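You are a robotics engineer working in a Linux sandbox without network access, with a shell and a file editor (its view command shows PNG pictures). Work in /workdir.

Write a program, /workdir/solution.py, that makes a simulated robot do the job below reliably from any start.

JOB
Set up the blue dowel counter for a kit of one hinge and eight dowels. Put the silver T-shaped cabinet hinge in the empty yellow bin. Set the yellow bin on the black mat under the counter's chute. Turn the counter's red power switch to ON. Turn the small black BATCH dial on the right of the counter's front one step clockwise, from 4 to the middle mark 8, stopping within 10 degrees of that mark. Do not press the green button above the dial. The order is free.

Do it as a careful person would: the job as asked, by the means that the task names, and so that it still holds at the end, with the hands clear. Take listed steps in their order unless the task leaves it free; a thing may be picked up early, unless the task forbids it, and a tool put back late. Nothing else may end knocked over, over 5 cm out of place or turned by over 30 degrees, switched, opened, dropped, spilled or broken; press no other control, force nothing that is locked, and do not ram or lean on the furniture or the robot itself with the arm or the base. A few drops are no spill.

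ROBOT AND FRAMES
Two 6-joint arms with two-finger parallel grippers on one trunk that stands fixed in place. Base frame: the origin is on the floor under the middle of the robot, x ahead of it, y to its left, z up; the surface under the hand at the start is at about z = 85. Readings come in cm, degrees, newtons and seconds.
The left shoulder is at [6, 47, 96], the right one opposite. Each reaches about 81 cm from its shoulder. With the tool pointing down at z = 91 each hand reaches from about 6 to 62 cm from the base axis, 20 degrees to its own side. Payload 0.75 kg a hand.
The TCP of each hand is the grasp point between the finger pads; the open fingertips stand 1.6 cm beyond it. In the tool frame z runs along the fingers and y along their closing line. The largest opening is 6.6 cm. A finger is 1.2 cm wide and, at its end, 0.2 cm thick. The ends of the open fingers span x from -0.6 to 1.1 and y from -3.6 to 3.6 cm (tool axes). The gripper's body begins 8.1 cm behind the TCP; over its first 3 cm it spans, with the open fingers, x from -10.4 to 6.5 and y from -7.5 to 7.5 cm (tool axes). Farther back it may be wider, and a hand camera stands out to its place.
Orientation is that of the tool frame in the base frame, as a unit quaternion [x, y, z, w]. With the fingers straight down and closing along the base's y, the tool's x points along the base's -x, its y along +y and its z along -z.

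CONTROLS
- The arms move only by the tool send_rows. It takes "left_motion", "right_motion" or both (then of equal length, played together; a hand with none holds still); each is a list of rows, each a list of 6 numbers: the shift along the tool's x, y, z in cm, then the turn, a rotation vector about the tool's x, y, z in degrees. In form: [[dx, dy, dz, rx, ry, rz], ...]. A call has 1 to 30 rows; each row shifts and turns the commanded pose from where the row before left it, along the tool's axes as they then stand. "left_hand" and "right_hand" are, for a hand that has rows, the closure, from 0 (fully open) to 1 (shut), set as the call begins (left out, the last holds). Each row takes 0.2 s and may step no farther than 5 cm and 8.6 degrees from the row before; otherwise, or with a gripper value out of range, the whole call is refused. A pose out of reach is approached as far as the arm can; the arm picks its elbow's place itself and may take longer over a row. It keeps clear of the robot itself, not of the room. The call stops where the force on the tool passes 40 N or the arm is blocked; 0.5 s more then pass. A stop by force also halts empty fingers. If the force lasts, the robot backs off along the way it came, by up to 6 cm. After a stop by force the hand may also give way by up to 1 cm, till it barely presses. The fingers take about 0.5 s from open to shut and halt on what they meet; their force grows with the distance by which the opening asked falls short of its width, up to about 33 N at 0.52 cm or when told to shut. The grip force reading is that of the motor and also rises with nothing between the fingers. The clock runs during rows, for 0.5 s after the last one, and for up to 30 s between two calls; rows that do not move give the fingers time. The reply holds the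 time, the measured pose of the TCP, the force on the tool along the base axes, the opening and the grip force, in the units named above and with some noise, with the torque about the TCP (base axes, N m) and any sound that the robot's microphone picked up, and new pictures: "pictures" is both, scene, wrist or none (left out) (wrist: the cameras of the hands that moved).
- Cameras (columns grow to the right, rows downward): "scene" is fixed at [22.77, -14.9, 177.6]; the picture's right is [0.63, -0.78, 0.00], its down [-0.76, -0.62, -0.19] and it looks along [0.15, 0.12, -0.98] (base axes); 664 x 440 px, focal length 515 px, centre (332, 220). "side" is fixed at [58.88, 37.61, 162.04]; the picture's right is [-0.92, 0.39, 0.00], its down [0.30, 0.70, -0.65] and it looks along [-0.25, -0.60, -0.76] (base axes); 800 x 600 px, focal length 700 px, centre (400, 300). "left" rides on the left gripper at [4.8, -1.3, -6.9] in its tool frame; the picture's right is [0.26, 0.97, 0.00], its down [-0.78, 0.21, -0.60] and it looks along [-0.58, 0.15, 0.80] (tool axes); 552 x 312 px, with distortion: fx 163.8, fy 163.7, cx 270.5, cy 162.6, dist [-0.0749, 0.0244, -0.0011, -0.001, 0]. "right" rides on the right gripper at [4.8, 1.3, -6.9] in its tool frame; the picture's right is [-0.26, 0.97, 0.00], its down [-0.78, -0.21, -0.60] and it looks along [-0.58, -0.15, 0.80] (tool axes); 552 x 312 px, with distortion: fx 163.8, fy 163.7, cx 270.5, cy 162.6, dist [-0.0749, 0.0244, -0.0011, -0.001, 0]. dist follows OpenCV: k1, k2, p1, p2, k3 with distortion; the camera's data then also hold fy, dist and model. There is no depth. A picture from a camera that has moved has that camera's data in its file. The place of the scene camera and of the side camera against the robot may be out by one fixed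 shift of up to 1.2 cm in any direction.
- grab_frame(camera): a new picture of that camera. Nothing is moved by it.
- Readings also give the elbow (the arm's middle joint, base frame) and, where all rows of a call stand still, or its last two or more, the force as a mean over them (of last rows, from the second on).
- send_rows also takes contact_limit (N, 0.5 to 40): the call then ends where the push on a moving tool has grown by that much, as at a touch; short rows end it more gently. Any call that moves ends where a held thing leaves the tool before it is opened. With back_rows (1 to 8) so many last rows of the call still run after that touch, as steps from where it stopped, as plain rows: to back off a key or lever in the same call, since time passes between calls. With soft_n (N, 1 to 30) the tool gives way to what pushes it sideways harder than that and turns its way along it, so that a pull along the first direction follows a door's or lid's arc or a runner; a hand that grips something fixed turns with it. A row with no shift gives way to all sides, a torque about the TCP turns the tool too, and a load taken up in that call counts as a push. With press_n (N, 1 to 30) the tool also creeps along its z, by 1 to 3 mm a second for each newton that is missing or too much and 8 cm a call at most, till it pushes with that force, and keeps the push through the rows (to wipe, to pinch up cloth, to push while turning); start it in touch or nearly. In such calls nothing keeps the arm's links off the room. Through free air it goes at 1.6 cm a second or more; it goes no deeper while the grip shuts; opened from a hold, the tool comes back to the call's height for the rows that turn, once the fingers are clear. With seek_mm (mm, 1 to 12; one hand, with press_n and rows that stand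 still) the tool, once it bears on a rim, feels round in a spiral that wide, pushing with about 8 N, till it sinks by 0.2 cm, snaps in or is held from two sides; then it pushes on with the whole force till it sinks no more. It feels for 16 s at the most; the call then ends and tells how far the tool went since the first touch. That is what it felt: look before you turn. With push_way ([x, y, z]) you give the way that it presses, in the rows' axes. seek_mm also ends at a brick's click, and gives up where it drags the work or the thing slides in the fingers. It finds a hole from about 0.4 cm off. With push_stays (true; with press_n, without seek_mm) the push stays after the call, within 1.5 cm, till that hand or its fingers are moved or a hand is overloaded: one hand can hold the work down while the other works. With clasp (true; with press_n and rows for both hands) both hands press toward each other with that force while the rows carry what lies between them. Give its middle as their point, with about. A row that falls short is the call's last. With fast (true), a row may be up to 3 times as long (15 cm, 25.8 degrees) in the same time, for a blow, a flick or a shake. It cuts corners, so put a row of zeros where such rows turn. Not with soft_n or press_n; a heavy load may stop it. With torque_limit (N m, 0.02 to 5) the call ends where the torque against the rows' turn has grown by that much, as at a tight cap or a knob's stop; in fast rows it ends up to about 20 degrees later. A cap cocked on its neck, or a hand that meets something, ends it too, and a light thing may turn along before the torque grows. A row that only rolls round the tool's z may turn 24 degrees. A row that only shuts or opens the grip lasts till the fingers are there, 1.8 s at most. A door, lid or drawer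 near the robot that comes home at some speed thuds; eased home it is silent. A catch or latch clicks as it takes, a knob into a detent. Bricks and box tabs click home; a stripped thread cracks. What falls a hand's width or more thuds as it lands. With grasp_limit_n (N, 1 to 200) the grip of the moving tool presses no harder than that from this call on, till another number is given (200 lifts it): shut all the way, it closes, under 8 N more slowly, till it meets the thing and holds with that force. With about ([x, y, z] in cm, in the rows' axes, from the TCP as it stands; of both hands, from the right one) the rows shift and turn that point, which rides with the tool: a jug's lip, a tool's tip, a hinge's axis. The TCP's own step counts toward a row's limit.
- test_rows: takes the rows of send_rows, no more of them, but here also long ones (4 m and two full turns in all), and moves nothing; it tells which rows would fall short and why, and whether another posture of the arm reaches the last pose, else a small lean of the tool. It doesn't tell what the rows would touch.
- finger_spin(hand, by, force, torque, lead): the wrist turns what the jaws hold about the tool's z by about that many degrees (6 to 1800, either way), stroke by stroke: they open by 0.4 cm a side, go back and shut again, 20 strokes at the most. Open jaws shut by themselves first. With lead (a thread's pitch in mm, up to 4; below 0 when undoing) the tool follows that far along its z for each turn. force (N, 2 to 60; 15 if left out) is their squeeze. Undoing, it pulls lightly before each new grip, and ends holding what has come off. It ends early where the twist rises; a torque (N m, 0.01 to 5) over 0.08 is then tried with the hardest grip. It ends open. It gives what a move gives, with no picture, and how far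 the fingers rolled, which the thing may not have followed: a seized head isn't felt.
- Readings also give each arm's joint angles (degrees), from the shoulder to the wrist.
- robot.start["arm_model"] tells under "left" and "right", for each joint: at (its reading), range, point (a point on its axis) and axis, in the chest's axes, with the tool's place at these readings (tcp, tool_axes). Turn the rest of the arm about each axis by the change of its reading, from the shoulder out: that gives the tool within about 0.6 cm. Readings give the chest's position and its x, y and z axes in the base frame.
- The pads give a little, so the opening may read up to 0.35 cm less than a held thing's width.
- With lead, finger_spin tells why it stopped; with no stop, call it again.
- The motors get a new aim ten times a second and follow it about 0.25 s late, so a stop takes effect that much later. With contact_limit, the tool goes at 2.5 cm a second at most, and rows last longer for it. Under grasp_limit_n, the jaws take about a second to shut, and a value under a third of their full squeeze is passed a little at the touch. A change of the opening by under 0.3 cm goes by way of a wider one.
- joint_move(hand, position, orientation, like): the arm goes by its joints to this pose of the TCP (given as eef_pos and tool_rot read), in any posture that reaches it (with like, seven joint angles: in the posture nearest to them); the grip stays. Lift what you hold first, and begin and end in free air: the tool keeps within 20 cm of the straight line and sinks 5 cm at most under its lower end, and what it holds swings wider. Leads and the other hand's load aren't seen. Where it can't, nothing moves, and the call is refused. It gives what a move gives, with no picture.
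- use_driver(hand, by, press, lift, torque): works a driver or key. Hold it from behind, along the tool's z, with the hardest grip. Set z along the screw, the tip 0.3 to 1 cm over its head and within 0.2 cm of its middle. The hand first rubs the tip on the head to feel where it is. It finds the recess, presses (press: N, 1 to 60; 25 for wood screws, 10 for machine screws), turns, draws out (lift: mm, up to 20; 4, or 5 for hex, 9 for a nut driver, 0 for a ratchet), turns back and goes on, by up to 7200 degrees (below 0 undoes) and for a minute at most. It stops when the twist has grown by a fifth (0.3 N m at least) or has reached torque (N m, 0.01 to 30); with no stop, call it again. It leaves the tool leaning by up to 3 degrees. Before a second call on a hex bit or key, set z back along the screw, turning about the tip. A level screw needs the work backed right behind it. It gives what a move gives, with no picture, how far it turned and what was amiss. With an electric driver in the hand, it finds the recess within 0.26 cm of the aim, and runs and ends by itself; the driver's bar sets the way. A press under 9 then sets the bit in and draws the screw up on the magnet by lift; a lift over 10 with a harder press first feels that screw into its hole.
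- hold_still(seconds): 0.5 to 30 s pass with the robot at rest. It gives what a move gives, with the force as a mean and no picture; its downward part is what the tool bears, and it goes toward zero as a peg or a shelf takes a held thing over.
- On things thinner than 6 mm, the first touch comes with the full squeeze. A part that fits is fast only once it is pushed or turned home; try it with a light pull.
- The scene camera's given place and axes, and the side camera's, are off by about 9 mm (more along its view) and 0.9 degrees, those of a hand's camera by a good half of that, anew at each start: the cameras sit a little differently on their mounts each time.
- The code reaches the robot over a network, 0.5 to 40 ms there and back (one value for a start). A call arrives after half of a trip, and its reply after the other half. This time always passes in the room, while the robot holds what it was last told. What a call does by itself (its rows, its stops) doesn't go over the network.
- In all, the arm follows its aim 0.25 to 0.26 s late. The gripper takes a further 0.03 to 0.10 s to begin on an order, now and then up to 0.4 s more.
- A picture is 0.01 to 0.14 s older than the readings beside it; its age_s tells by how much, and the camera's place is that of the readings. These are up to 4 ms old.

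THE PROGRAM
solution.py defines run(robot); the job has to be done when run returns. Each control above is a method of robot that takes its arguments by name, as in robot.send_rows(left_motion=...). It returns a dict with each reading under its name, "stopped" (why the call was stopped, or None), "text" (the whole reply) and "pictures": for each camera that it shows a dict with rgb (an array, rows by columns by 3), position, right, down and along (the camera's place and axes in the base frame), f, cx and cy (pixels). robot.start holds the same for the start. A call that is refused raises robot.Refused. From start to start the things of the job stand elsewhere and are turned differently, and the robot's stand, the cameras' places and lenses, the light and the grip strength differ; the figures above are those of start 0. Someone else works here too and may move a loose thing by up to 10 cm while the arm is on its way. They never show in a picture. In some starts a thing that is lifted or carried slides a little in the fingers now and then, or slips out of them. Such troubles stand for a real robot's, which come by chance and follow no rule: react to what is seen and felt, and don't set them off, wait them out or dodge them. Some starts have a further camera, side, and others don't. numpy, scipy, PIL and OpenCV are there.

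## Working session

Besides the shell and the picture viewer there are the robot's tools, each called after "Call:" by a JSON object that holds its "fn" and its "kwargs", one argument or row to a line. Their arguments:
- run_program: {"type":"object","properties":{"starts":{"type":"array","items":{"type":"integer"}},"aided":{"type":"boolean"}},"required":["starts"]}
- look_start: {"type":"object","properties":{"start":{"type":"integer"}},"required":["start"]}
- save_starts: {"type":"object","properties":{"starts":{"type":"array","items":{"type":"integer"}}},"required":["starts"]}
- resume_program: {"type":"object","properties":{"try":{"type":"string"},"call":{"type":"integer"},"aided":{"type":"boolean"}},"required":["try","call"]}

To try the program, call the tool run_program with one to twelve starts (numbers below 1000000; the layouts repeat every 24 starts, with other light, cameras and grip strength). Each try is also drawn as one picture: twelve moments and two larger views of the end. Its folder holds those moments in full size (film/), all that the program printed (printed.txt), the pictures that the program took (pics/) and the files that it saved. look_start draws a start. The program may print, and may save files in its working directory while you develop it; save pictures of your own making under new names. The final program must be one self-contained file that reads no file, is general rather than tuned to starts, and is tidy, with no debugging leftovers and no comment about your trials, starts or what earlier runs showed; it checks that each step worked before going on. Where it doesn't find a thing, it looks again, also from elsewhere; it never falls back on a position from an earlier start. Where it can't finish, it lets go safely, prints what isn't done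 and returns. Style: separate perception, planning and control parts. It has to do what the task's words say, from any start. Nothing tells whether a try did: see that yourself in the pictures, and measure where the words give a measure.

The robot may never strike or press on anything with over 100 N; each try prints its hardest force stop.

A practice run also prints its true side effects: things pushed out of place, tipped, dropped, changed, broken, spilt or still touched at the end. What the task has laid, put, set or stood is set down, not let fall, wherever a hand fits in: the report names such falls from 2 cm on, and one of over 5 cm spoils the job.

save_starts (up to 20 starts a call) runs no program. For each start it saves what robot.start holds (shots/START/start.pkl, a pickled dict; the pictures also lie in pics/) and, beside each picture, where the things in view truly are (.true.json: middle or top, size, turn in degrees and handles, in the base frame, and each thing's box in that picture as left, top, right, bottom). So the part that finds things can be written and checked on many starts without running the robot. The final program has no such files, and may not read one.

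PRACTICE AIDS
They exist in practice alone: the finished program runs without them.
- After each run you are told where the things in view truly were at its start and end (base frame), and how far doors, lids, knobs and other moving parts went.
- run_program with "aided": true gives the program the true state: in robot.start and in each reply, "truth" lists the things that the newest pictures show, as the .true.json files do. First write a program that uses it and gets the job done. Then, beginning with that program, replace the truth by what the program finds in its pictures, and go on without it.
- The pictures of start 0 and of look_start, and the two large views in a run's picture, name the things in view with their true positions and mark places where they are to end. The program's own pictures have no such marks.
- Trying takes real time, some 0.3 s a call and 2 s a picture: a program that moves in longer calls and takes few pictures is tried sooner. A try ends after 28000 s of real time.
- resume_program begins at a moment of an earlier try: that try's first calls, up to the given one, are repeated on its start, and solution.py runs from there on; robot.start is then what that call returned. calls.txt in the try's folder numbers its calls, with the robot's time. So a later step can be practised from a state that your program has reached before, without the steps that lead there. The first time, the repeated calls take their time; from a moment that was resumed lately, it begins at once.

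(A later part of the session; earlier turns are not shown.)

```bash
cd /workdir && mkdir -p dev && cat > dev/common.py <<'E'
import pickle, json, glob, os, numpy as np
def load(i):
    s=pickle.load(open(f'/workdir/shots/{i}/start.pkl','rb'))
    T={}
    br=[]
    for f in sorted(glob.glob(f'/workdir/shots/{i}/pics/*.true.json')):
        for t in json.load(open(f))['things']:
            if t['name']=='angle bracket':
                if t['centre'] not in [b['centre'] for b in br]: br.append(t)
            else: T[t['name']]=t
    T['brackets']=br
    return s,T
E
cd dev && python3 -c "
from common import *
for i in range(40):
    s,T=load(i)
    g=lambda n,k:T.get(n,{}).get(k)
    print(i,list(s['pictures']),'hinge',g('cup hinge','centre'),g('cup hinge','yaw'),g('cup hinge','size'),'cup',g('cup hinge cup','centre'),'bin',g('counting bin','centre'),g('counting bin','yaw'),g('counting bin','size'),'mat',g('dowel counter mat','top'),g('dowel counter mat','yaw'),g('dowel counter mat','size'))
    print('    sw',g('dowel counter power switch','pivot'),g('dowel counter power switch','axis'),g('dowel counter power switch','now'),'dial',g('dowel counter batch dial','pivot'),g('dowel counter batch dial','now'),'L',s['left_eef_pos'],'R',s['right_eef_pos'],'chest',s['chest position'],'cam',s['pictures']['scene']['position'],s['pictures']['scene']['along'],s['pictures']['scene']['f'],s['pictures']['scene']['rgb'].shape, [k for k in T if not k.startswith(('dowel','cup','count','brack'))])
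"
```

```text
0 ['scene', 'right', 'left', 'side'] hinge [42.6, -9.1, 86.5] -48.0 [6.6, 1.7, 1.5] cup [39.0, -5.2, 86.5] bin [44.9, 9.3, 87.5] 80.0 [14.0, 16.0, 5.0] mat [44.8, -15.0, 85.8] -90.0 [16.0, 18.0]
    sw [55.8, -3.5, 99.0] [1.0, 0.0, 0.0] 0.0 dial [55.8, -26.5, 99.0] 0.0 L [28.27, 6.22, 109.43] R [30.61, -17.85, 109.57] chest [-0.01, -0.01, 96.01] cam [ 22.77 -14.9  177.6 ] [ 0.1505  0.1222 -0.981 ] 515.4 (440, 664, 3) ['kit a bag']
1 ['scene', 'right', 'left', 'side'] hinge [44.3, -10.0, 86.5] -32.0 [6.6, 1.7, 1.5] cup [39.8, -7.3, 86.5] bin [43.9, 20.5, 87.5] -102.0 [14.0, 16.0, 5.0] mat [44.8, -5.0, 85.8] -90.0 [16.0, 18.0]
    sw [55.8, 6.5, 99.0] [1.0, 0.0, 0.0] 0.0 dial [55.8, -16.5, 99.0] 0.0 L [27.1, 10.51, 113.36] R [27.2, -10.05, 109.44] chest [-0.02, 0.01, 96.0] cam [ 22.38  -2.73 213.98] [ 0.0975  0.0245 -0.9949] 604.4 (440, 664, 3) ['kit a bag']
2 ['scene', 'right', 'left', 'side'] hinge [42.8, -14.2, 86.5] 120.0 [6.6, 1.7, 1.5] cup [45.5, -18.8, 86.5] bin [43.2, 3.0, 87.5] 37.0 [14.0, 16.0, 5.0] mat [44.8, -20.0, 85.8] -90.0 [16.0, 18.0]
    sw [55.8, -8.5, 99.0] [1.0, 0.0, 0.0] 0.0 dial [55.8, -31.5, 99.0] 0.0 L [28.93, 2.88, 109.35] R [32.03, -26.87, 109.63] chest [-0.0, 0.01, 96.0] cam [ 15.09 -30.3  210.44] [ 0.182   0.1892 -0.9649] 604.4 (440, 664, 3) ['kit a bag']
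3 ['scene', 'right', 'left', 'side'] hinge [42.3, -4.6, 86.5] -115.0 [6.6, 1.7, 1.5] cup [44.5, 0.2, 86.5] bin [47.8, 19.7, 87.5] 1.0 [14.0, 16.0, 5.0] mat [44.8, -5.0, 85.8] -90.0 [16.0, 18.0]
    sw [55.8, 6.5, 99.0] [1.0, 0.0, 0.0] 0.0 dial [55.8, -16.5, 99.0] 0.0 L [27.35, 9.81, 109.47] R [26.93, -10.84, 109.55] chest [0.0, 0.02, 96.0] cam [ 22.4    7.98 214.16] [ 0.1266 -0.0783 -0.9889] 604.4 (440, 664, 3) ['kit a bag']
4 ['scene', 'right', 'left', 'side'] hinge [42.2, -5.0, 86.5] -175.0 [6.6, 1.7, 1.5] cup [47.5, -4.5, 86.5] bin [44.1, 24.0, 87.5] -84.0 [14.0, 16.0, 5.0] mat [49.8, 0.0, 85.8] -90.0 [16.0, 18.0]
    sw [60.8, 11.5, 99.0] [1.0, 0.0, 0.0] 0.0 dial [60.8, -11.5, 99.0] 0.0 L [30.41, 18.18, 109.51] R [28.19, -7.07, 109.42] chest [-0.01, -0.0, 96.01] cam [ 21.52  21.21 177.16] [ 0.1983 -0.2399 -0.9503] 509.0 (440, 664, 3) ['kit a bag']
5 ['scene', 'right', 'left', 'side'] hinge [38.3, -0.2, 86.5] -120.0 [6.6, 1.7, 1.5] cup [41.0, 4.4, 86.5] bin [54.4, 25.1, 87.5] -149.0 [14.0, 16.0, 5.0] mat [44.8, -5.0, 85.8] -90.0 [16.0, 18.0]
    sw [55.8, 6.5, 99.0] [1.0, 0.0, 0.0] 0.0 dial [55.8, -16.5, 99.0] 0.0 L [30.33, 18.37, 114.02] R [26.72, -11.35, 113.59] chest [0.02, -0.01, 95.98] cam [ 17.22 -10.83 215.99] [ 0.1967  0.1137 -0.9738] 604.4 (440, 664, 3) ['kit a bag']
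6 ['scene', 'right', 'left', 'side'] hinge [50.7, -14.3, 86.5] 177.0 [6.6, 1.7, 1.5] cup [56.0, -14.6, 86.5] bin [47.9, 9.8, 87.5] -30.0 [14.0, 16.0, 5.0] mat [54.8, -15.0, 85.8] -90.0 [16.0, 18.0]
    sw [65.8, -3.5, 99.0] [1.0, 0.0, 0.0] 0.0 dial [65.8, -26.5, 99.0] 0.0 L [28.77, 4.2, 109.45] R [28.92, -20.5, 112.45] chest [0.01, -0.0, 95.99] cam [ 22.7    7.99 177.62] [ 0.3174 -0.1814 -0.9308] 599.0 (440, 664, 3) ['kit a bag']
7 ['scene', 'right', 'left', 'side'] hinge [36.8, -13.6, 86.5] 146.0 [6.6, 1.7, 1.5] cup [41.2, -16.5, 86.5] bin [42.4, 13.9, 87.5] -56.0 [14.0, 16.0, 5.0] mat [44.8, -15.0, 85.8] -90.0 [16.0, 18.0]
    sw [55.8, -3.5, 99.0] [1.0, 0.0, 0.0] 0.0 dial [55.8, -26.5, 99.0] 0.0 L [28.17, 7.09, 109.52] R [27.77, -22.11, 115.53] chest [0.0, 0.01, 96.0] cam [ 28.01  19.75 179.91] [ 0.046  -0.322  -0.9456] 461.3 (440, 664, 3) ['kit a bag']
8 ['scene', 'right', 'left', 'side'] hinge [45.0, 5.0, 86.5] -169.0 [6.6, 1.7, 1.5] cup [50.2, 6.0, 86.5] bin [54.6, 26.3, 87.5] -169.0 [14.0, 16.0, 5.0] mat [49.8, 0.0, 85.8] -90.0 [16.0, 18.0]
    sw [60.8, 11.5, 99.0] [1.0, 0.0, 0.0] 0.0 dial [60.8, -11.5, 99.0] 0.0 L [30.28, 18.4, 109.59] R [28.15, -7.07, 111.66] chest [-0.0, 0.01, 96.0] cam [  2.91  27.52 208.96] [ 0.3585 -0.2183 -0.9076] 604.4 (440, 664, 3) ['kit a bag']
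9 ['scene', 'right', 'left', 'side'] hinge [39.8, -9.5, 86.5] -18.0 [6.6, 1.7, 1.5] cup [34.8, -7.8, 86.5] bin [40.8, 13.6, 87.5] 89.0 [14.0, 16.0, 5.0] mat [44.8, -5.0, 85.8] -90.0 [16.0, 18.0]
    sw [55.8, 6.5, 99.0] [1.0, 0.0, 0.0] 0.0 dial [55.8, -16.5, 99.0] 0.0 L [25.88, 13.15, 112.84] R [26.75, -11.18, 109.53] chest [-0.0, 0.02, 96.0] cam [ 27.77  -5.81 177.67] [ 0.046   0.0658 -0.9968] 546.8 (440, 664, 3) ['kit a bag']
10 ['scene', 'right', 'left', 'side'] hinge [47.7, 4.7, 86.5] -39.0 [6.6, 1.7, 1.5] cup [43.6, 8.1, 86.5] bin [47.1, 22.5, 87.5] 20.0 [14.0, 16.0, 5.0] mat [49.8, 0.0, 85.8] -90.0 [16.0, 18.0]
    sw [60.8, 11.5, 99.0] [1.0, 0.0, 0.0] 0.0 dial [60.8, -11.5, 99.0] 0.0 L [31.19, 16.78, 109.59] R [27.14, -10.14, 112.62] chest [-0.01, -0.01, 95.99] cam [ 33.33 -12.36 177.06] [ 0.1064  0.3125 -0.944 ] 604.4 (440, 664, 3) ['kit a bag']
11 ['scene', 'right', 'left', 'side'] hinge [37.5, 8.2, 86.5] 50.0 [6.6, 1.7, 1.5] cup [34.1, 4.1, 86.5] bin [45.1, 26.0, 87.5] -110.0 [14.0, 16.0, 5.0] mat [44.8, 5.0, 85.8] -90.0 [16.0, 18.0]
    sw [55.8, 16.5, 99.0] [1.0, 0.0, 0.0] 0.0 dial [55.8, -6.5, 99.0] 0.0 L [29.95, 18.94, 109.63] R [28.53, -5.29, 109.44] chest [0.02, 0.01, 96.0] cam [ 19.94  13.69 213.62] [ 0.1355 -0.0747 -0.988 ] 604.4 (440, 664, 3) ['kit a bag']
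12 ['scene', 'right', 'left', 'side'] hinge [39.5, 2.1, 86.5] 20.0 [6.6, 1.7, 1.5] cup [34.5, 0.4, 86.5] bin [42.7, 24.9, 87.5] 176.0 [14.0, 16.0, 5.0] mat [44.8, -5.0, 85.8] -90.0 [16.0, 18.0]
    sw [55.8, 6.5, 99.0] [1.0, 0.0, 0.0] 0.0 dial [55.8, -16.5, 99.0] 0.0 L [26.31, 12.19, 109.56] R [27.73, -8.43, 109.44] chest [-0.01, 0.0, 96.01] cam [ 29.19 -13.69 178.41] [ 0.0985  0.22   -0.9705] 441.5 (440, 664, 3) ['kit a bag']
13 ['scene', 'right', 'left', 'side'] hinge [41.3, -12.3, 86.5] -161.0 [6.6, 1.7, 1.5] cup [46.3, -10.6, 86.5] bin [46.7, 20.5, 87.5] 104.0 [14.0, 16.0, 5.0] mat [44.8, -5.0, 85.8] -90.0 [16.0, 18.0]
    sw [55.8, 6.5, 99.0] [1.0, 0.0, 0.0] 0.0 dial [55.8, -16.5, 99.0] 0.0 L [27.44, 9.48, 109.45] R [31.41, -16.33, 109.54] chest [-0.0, -0.0, 95.99] cam [ 35.03  36.85 173.95] [-0.0019 -0.4385 -0.8987] 477.2 (440, 664, 3) ['kit a bag', 'kit b bag']
14 ['scene', 'right', 'left', 'side'] hinge [38.8, -12.9, 86.5] -47.0 [6.6, 1.7, 1.5] cup [35.2, -9.1, 86.5] bin [46.2, 9.7, 87.5] -25.0 [14.0, 16.0, 5.0] mat [44.8, -15.0, 85.8] -90.0 [16.0, 18.0]
    sw [55.8, -3.5, 99.0] [1.0, 0.0, 0.0] 0.0 dial [55.8, -26.5, 99.0] 0.0 L [28.68, 4.75, 109.46] R [30.93, -17.24, 109.53] chest [0.01, -0.0, 95.99] cam [ 53.45  15.56 175.91] [-0.2357 -0.3175 -0.9185] 530.3 (440, 664, 3) ['kit a bag']
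15 ['scene', 'right', 'left', 'side'] hinge [37.1, -8.0, 86.5] -35.0 [6.6, 1.7, 1.5] cup [32.8, -5.0, 86.5] bin [52.0, 25.8, 87.5] -124.0 [14.0, 16.0, 5.0] mat [44.8, -5.0, 85.8] -90.0 [16.0, 18.0]
    sw [55.8, 6.5, 99.0] [1.0, 0.0, 0.0] 0.0 dial [55.8, -16.5, 99.0] 0.0 L [26.07, 12.74, 109.56] R [26.2, -12.43, 109.49] chest [0.02, -0.02, 96.01] cam [ 24.62   1.36 182.45] [ 0.1445  0.0285 -0.9891] 504.2 (440, 664, 3) ['kit a bag']
16 ['scene', 'right', 'left', 'side'] hinge [45.0, -2.5, 86.5] -160.0 [6.6, 1.7, 1.5] cup [50.0, -0.8, 86.5] bin [49.2, 21.6, 87.5] 128.0 [14.0, 16.0, 5.0] mat [49.8, 0.0, 85.8] -90.0 [16.0, 18.0]
    sw [60.8, 11.5, 99.0] [1.0, 0.0, 0.0] 0.0 dial [60.8, -11.5, 99.0] 0.0 L [34.56, 23.68, 109.57] R [28.12, -7.03, 109.42] chest [0.03, -0.01, 96.01] cam [ 22.35  10.58 177.65] [ 0.2271 -0.0622 -0.9719] 604.4 (440, 664, 3) ['kit a bag']
17 ['scene', 'right', 'left', 'side'] hinge [43.8, 10.8, 86.5] -63.0 [6.6, 1.7, 1.5] cup [41.4, 15.6, 86.5] bin [39.0, 34.7, 87.5] -2.0 [14.0, 16.0, 5.0] mat [44.8, 5.0, 85.8] -90.0 [16.0, 18.0]
    sw [55.8, 16.5, 99.0] [1.0, 0.0, 0.0] 0.0 dial [55.8, -6.5, 99.0] 0.0 L [32.77, 26.11, 109.58] R [30.03, -46.98, 115.81] chest [0.01, -0.0, 96.0] cam [ 31.73 -12.57 194.47] [ 0.0229  0.2777 -0.9604] 572.1 (440, 664, 3) ['sealer arm', 'kit a bag']
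18 ['scene', 'right', 'left', 'side'] hinge [50.8, -10.8, 86.5] -145.0 [6.6, 1.7, 1.5] cup [55.1, -7.7, 86.5] bin [47.4, 14.5, 87.5] 158.0 [14.0, 16.0, 5.0] mat [54.8, -5.0, 85.8] -90.0 [16.0, 18.0]
    sw [65.8, 6.5, 99.0] [1.0, 0.0, 0.0] 0.0 dial [65.8, -16.5, 99.0] 0.0 L [27.16, 10.24, 109.47] R [32.33, -72.27, 108.4] chest [0.01, 0.0, 96.0] cam [ 22.74 -29.62 196.13] [ 0.2031  0.3232 -0.9243] 604.4 (440, 664, 3) ['sealer arm']
19 ['scene', 'right', 'left', 'side'] hinge [44.4, -31.0, 86.5] 34.0 [6.6, 1.7, 1.5] cup [40.1, -34.0, 86.5] bin [44.1, -4.2, 87.5] 110.0 [14.0, 16.0, 5.0] mat [44.8, -25.0, 85.8] -90.0 [16.0, 18.0]
    sw [55.8, -13.5, 99.0] [1.0, 0.0, 0.0] 0.0 dial [55.8, -36.5, 99.0] 0.0 L [39.63, 46.95, 113.1] R [30.14, -39.09, 113.54] chest [-0.0, -0.01, 95.99] cam [  3.18  -1.97 185.65] [ 0.3693  0.0336 -0.9287] 492.9 (440, 664, 3) ['scale pan', 'kit a bag']
20 ['scene', 'right', 'left', 'side'] hinge [46.9, -15.9, 86.5] -151.0 [6.6, 1.7, 1.5] cup [51.5, -13.3, 86.5] bin [47.0, 10.1, 87.5] -88.0 [14.0, 16.0, 5.0] mat [49.8, -10.0, 85.8] -90.0 [16.0, 18.0]
    sw [60.8, 1.5, 99.0] [1.0, 0.0, 0.0] 0.0 dial [60.8, -21.5, 99.0] 0.0 L [27.16, 10.27, 109.41] R [30.4, -18.19, 109.62] chest [0.0, 0.02, 96.01] cam [ 29.37 -12.61 176.47] [ 0.1079  0.1272 -0.986 ] 542.9 (440, 664, 3) ['kit a bag']
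21 ['scene', 'right', 'left', 'side'] hinge [39.1, -8.2, 86.5] -41.0 [6.6, 1.7, 1.5] cup [35.1, -4.7, 86.5] bin [36.5, 26.1, 87.5] 21.0 [14.0, 16.0, 5.0] mat [44.8, -5.0, 85.8] -90.0 [16.0, 18.0]
    sw [55.8, 6.5, 99.0] [1.0, 0.0, 0.0] 0.0 dial [55.8, -16.5, 99.0] 0.0 L [25.84, 13.25, 113.54] R [27.78, -8.38, 109.47] chest [-0.0, -0.01, 96.01] cam [ 27.52   5.06 183.12] [ 0.036  -0.0058 -0.9993] 604.4 (440, 664, 3) ['kit a bag']
22 ['scene', 'right', 'left', 'side'] hinge [40.3, -11.2, 86.5] -64.0 [6.6, 1.7, 1.5] cup [37.9, -6.4, 86.5] bin [48.8, 23.9, 87.5] -107.0 [14.0, 16.0, 5.0] mat [44.8, -5.0, 85.8] -90.0 [16.0, 18.0]
    sw [55.8, 6.5, 99.0] [1.0, 0.0, 0.0] 0.0 dial [55.8, -16.5, 99.0] 0.0 L [26.49, 11.8, 113.03] R [27.14, -10.15, 109.52] chest [-0.0, 0.01, 95.99] cam [ 59.81  23.85 177.12] [-0.3011 -0.2422 -0.9223] 545.9 (440, 664, 3) ['kit a bag']
23 ['scene', 'right', 'left', 'side'] hinge [47.9, -4.6, 86.5] 99.0 [6.6, 1.7, 1.5] cup [48.8, -9.8, 86.5] bin [50.7, 21.1, 87.5] 25.0 [14.0, 16.0, 5.0] mat [49.8, 0.0, 85.8] -90.0 [16.0, 18.0]
    sw [60.8, 11.5, 99.0] [1.0, 0.0, 0.0] 0.0 dial [60.8, -11.5, 99.0] 0.0 L [31.22, 16.78, 109.58] R [28.26, -6.54, 109.49] chest [0.0, 0.02, 96.0] cam [ 34.5  35.9 174.8] [ 0.0512 -0.3993 -0.9154] 496.1 (440, 664, 3) ['kit a bag']
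24 ['scene', 'right', 'left', 'side'] hinge [42.6, -9.1, 86.5] -48.0 [6.6, 1.7, 1.5] cup [39.0, -5.2, 86.5] bin [44.9, 9.3, 87.5] 80.0 [14.0, 16.0, 5.0] mat [44.8, -15.0, 85.8] -90.0 [16.0, 18.0]
    sw [55.8, -3.5, 99.0] [1.0, 0.0, 0.0] 0.0 dial [55.8, -26.5, 99.0] 0.0 L [28.56, 5.2, 109.44] R [34.62, -23.5, 109.59] chest [-0.01, 0.0, 96.01] cam [ 29.15  16.29 176.23] [ 0.0557 -0.3392 -0.9391] 493.0 (440, 664, 3) ['kit a bag', 'kit b bag']
25 ['scene', 'right', 'left', 'side'] hinge [44.3, -10.0, 86.5] -31.0 [6.6, 1.7, 1.5] cup [39.8, -7.3, 86.5] bin [43.9, 20.5, 87.5] -102.0 [14.0, 16.0, 5.0] mat [44.8, -5.0, 85.8] -90.0 [16.0, 18.0]
    sw [55.8, 6.5, 99.0] [1.0, 0.0, 0.0] 0.0 dial [55.8, -16.5, 99.0] 0.0 L [25.99, 12.94, 109.5] R [33.16, -71.41, 108.32] chest [-0.0, -0.02, 96.0] cam [ 22.58   5.46 195.14] [ 0.1403 -0.0557 -0.9885] 604.4 (440, 664, 3) ['sealer arm', 'kit a bag']
26 ['scene', 'right', 'left', 'side'] hinge [42.8, -14.2, 86.5] 120.0 [6.6, 1.7, 1.5] cup [45.5, -18.7, 86.5] bin [43.2, 3.0, 87.5] 37.0 [14.0, 16.0, 5.0] mat [44.8, -20.0, 85.8] -90.0 [16.0, 18.0]
    sw [55.8, -8.5, 99.0] [1.0, 0.0, 0.0] 0.0 dial [55.8, -31.5, 99.0] 0.0 L [28.88, 3.19, 109.35] R [38.45, -30.78, 109.57] chest [0.01, -0.01, 96.0] cam [ 24.08  16.31 174.19] [ 0.12   -0.3962 -0.9103] 473.4 (440, 664, 3) ['kit a bag', 'kit b bag']
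27 ['scene', 'right', 'left', 'side'] hinge [42.3, -4.6, 86.5] -115.0 [6.6, 1.7, 1.5] cup [44.5, 0.2, 86.5] bin [47.8, 19.7, 87.5] 1.0 [14.0, 16.0, 5.0] mat [44.8, -5.0, 85.8] -90.0 [16.0, 18.0]
    sw [55.8, 6.5, 99.0] [1.0, 0.0, 0.0] 0.0 dial [55.8, -16.5, 99.0] 0.0 L [26.81, 11.2, 109.49] R [26.0, -12.89, 109.61] chest [-0.01, -0.02, 96.01] cam [ 21.03 -13.74 175.98] [ 0.2161  0.1911 -0.9575] 456.6 (440, 664, 3) ['kit a bag']
28 ['scene', 'right', 'left', 'side'] hinge [42.2, -5.0, 86.5] -175.0 [6.6, 1.7, 1.5] cup [47.5, -4.5, 86.5] bin [44.1, 24.0, 87.5] -84.0 [14.0, 16.0, 5.0] mat [49.8, 0.0, 85.8] -90.0 [16.0, 18.0]
    sw [60.8, 11.5, 99.0] [1.0, 0.0, 0.0] 0.0 dial [60.8, -11.5, 99.0] 0.0 L [30.96, 17.25, 109.5] R [28.15, -7.16, 109.41] chest [0.0, -0.01, 96.0] cam [ 19.35  10.61 177.64] [ 0.2285 -0.0861 -0.9697] 566.3 (440, 664, 3) ['kit a bag']
29 ['scene', 'right', 'left', 'side'] hinge [38.3, -0.2, 86.5] -120.0 [6.6, 1.7, 1.5] cup [41.0, 4.4, 86.5] bin [54.4, 25.1, 87.5] -149.0 [14.0, 16.0, 5.0] mat [44.8, -5.0, 85.8] -90.0 [16.0, 18.0]
    sw [55.8, 6.5, 99.0] [1.0, 0.0, 0.0] 0.0 dial [55.8, -16.5, 99.0] 0.0 L [26.82, 11.03, 109.51] R [27.16, -10.14, 109.46] chest [-0.01, -0.0, 95.99] cam [ 12.17   5.05 216.57] [ 0.2153 -0.002  -0.9765] 604.4 (440, 664, 3) ['kit a bag']
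30 ['scene', 'right', 'left', 'side'] hinge [50.7, -14.3, 86.5] 177.0 [6.6, 1.7, 1.5] cup [56.0, -14.6, 86.5] bin [47.9, 9.8, 87.5] -30.0 [14.0, 16.0, 5.0] mat [54.8, -15.0, 85.8] -90.0 [16.0, 18.0]
    sw [65.8, -3.5, 99.0] [1.0, 0.0, 0.0] 0.0 dial [65.8, -26.5, 99.0] 0.0 L [28.1, 7.31, 109.47] R [29.1, -20.23, 112.99] chest [-0.01, -0.0, 96.01] cam [ 38.39   2.   181.08] [ 0.0802 -0.1416 -0.9867] 513.7 (440, 664, 3) ['kit a bag']
31 ['scene', 'right', 'left', 'side'] hinge [36.8, -13.6, 86.5] 146.0 [6.6, 1.7, 1.5] cup [41.2, -16.5, 86.5] bin [42.4, 13.9, 87.5] -56.0 [14.0, 16.0, 5.0] mat [44.8, -15.0, 85.8] -90.0 [16.0, 18.0]
    sw [55.8, -3.5, 99.0] [1.0, 0.0, 0.0] 0.0 dial [55.8, -26.5, 99.0] 0.0 L [28.69, 4.63, 109.46] R [30.9, -17.37, 109.55] chest [0.01, 0.03, 95.99] cam [ 35.74  28.04 177.24] [-0.0396 -0.4042 -0.9138] 467.5 (440, 664, 3) ['kit a bag']
32 ['scene', 'right', 'left', 'side'] hinge [45.0, 5.0, 86.5] -169.0 [6.6, 1.7, 1.5] cup [50.2, 6.0, 86.5] bin [54.6, 26.3, 87.5] -169.0 [14.0, 16.0, 5.0] mat [49.8, 0.0, 85.8] -90.0 [16.0, 18.0]
    sw [60.8, 11.5, 99.0] [1.0, 0.0, 0.0] 0.0 dial [60.8, -11.5, 99.0] 0.0 L [26.03, 12.81, 109.54] R [27.36, -9.7, 109.56] chest [0.02, -0.03, 95.99] cam [ 27.62   5.3  180.79] [ 0.1804  0.0105 -0.9835] 604.4 (440, 664, 3) ['kit a bag']
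33 ['scene', 'right', 'left', 'side'] hinge [39.8, -9.5, 86.5] -18.0 [6.6, 1.7, 1.5] cup [34.8, -7.8, 86.5] bin [40.8, 13.6, 87.5] 89.0 [14.0, 16.0, 5.0] mat [44.8, -5.0, 85.8] -90.0 [16.0, 18.0]
    sw [55.8, 6.5, 99.0] [1.0, 0.0, 0.0] 0.0 dial [55.8, -16.5, 99.0] 0.0 L [26.43, 11.92, 109.53] R [30.67, -17.7, 109.62] chest [0.01, -0.02, 95.99] cam [ 10.35  18.51 208.85] [ 0.2008 -0.2045 -0.958 ] 604.4 (440, 664, 3) ['kit a bag', 'kit b bag']
34 ['scene', 'right', 'left', 'side'] hinge [47.7, 4.7, 86.5] -39.0 [6.6, 1.7, 1.5] cup [43.6, 8.1, 86.5] bin [47.1, 22.5, 87.5] 19.0 [14.0, 16.0, 5.0] mat [49.8, 0.0, 85.8] -90.0 [16.0, 18.0]
    sw [60.8, 11.5, 99.0] [1.0, 0.0, 0.0] 0.0 dial [60.8, -11.5, 99.0] 0.0 L [31.5, 16.26, 109.54] R [28.06, -7.02, 109.47] chest [0.0, -0.0, 96.0] cam [ 23.08  11.53 178.38] [ 0.2077 -0.0597 -0.9764] 604.4 (440, 664, 3) ['kit a bag']
35 ['scene', 'right', 'left', 'side'] hinge [37.5, 8.2, 86.5] 50.0 [6.6, 1.7, 1.5] cup [34.1, 4.1, 86.5] bin [45.1, 26.0, 87.5] -110.0 [14.0, 16.0, 5.0] mat [44.8, 5.0, 85.8] -90.0 [16.0, 18.0]
    sw [55.8, 16.5, 99.0] [1.0, 0.0, 0.0] 0.0 dial [55.8, -6.5, 99.0] 0.0 L [28.59, 20.93, 113.98] R [28.89, -2.92, 109.43] chest [0.01, -0.01, 96.01] cam [ 26.96  20.48 178.68] [ 0.0781 -0.1819 -0.9802] 555.3 (440, 664, 3) ['kit a bag']
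36 ['scene', 'right', 'left', 'side'] hinge [39.5, 2.1, 86.5] 19.0 [6.6, 1.7, 1.5] cup [34.5, 0.4, 86.5] bin [42.7, 24.9, 87.5] 176.0 [14.0, 16.0, 5.0] mat [44.8, -5.0, 85.8] -90.0 [16.0, 18.0]
    sw [55.8, 6.5, 99.0] [1.0, 0.0, 0.0] 0.0 dial [55.8, -16.5, 99.0] 0.0 L [26.01, 12.81, 109.56] R [27.94, -7.77, 109.46] chest [-0.0, 0.01, 95.99] cam [ 11.67   3.48 178.03] [ 0.2788 -0.0085 -0.9603] 604.4 (440, 664, 3) ['kit a bag']
37 ['scene', 'right', 'left', 'side'] hinge [41.3, -12.3, 86.5] -161.0 [6.6, 1.7, 1.5] cup [46.3, -10.6, 86.5] bin [46.7, 20.5, 87.5] 104.0 [14.0, 16.0, 5.0] mat [44.8, -5.0, 85.8] -90.0 [16.0, 18.0]
    sw [55.8, 6.5, 99.0] [1.0, 0.0, 0.0] 0.0 dial [55.8, -16.5, 99.0] 0.0 L [27.2, 10.23, 109.44] R [31.49, -16.19, 109.54] chest [0.0, -0.02, 95.99] cam [ 29.37   5.73 180.14] [ 0.0955 -0.0999 -0.9904] 604.4 (440, 664, 3) ['kit a bag', 'kit b bag']
38 ['scene', 'right', 'left', 'side'] hinge [38.8, -12.9, 86.5] -47.0 [6.6, 1.7, 1.5] cup [35.2, -9.1, 86.5] bin [46.2, 9.7, 87.5] -25.0 [14.0, 16.0, 5.0] mat [44.8, -15.0, 85.8] -90.0 [16.0, 18.0]
    sw [55.8, -3.5, 99.0] [1.0, 0.0, 0.0] 0.0 dial [55.8, -26.5, 99.0] 0.0 L [28.47, 5.69, 109.46] R [35.65, -26.22, 109.57] chest [-0.0, -0.0, 96.0] cam [ 29.29  13.04 178.47] [ 0.0601 -0.2837 -0.957 ] 491.2 (440, 664, 3) ['kit a bag', 'kit b bag']
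39 ['scene', 'right', 'left', 'side'] hinge [37.1, -8.0, 86.5] -35.0 [6.6, 1.7, 1.5] cup [32.8, -5.0, 86.5] bin [52.0, 25.8, 87.5] -124.0 [14.0, 16.0, 5.0] mat [44.8, -5.0, 85.8] -90.0 [16.0, 18.0]
    sw [55.8, 6.5, 99.0] [1.0, 0.0, 0.0] 0.0 dial [55.8, -16.5, 99.0] 0.0 L [26.77, 11.21, 109.57] R [26.48, -11.8, 109.5] chest [0.01, -0.01, 96.01] cam [ 25.66  27.08 180.99] [ 0.1438 -0.2961 -0.9443] 498.5 (440, 664, 3) ['kit a bag']
```

```bash
cd /workdir/dev && python3 -c "
from common import *
import cv2
for k in range(2):
    ims=[]
    for i in range(12*k,12*k+12):
        s,T=load(i)
        im=cv2.resize(s['pictures']['scene']['rgb'],(664,440)).copy()
        cv2.putText(im,str(i),(10,420),0,1,(255,0,0),2)
        ims.append(im)
    M=np.vstack([np.hstack(ims[r*3:r*3+3]) for r in range(4)])
    cv2.imwrite(f'm{k}.jpg',M[:,:,::-1])
"
```

```text
(no output)
```

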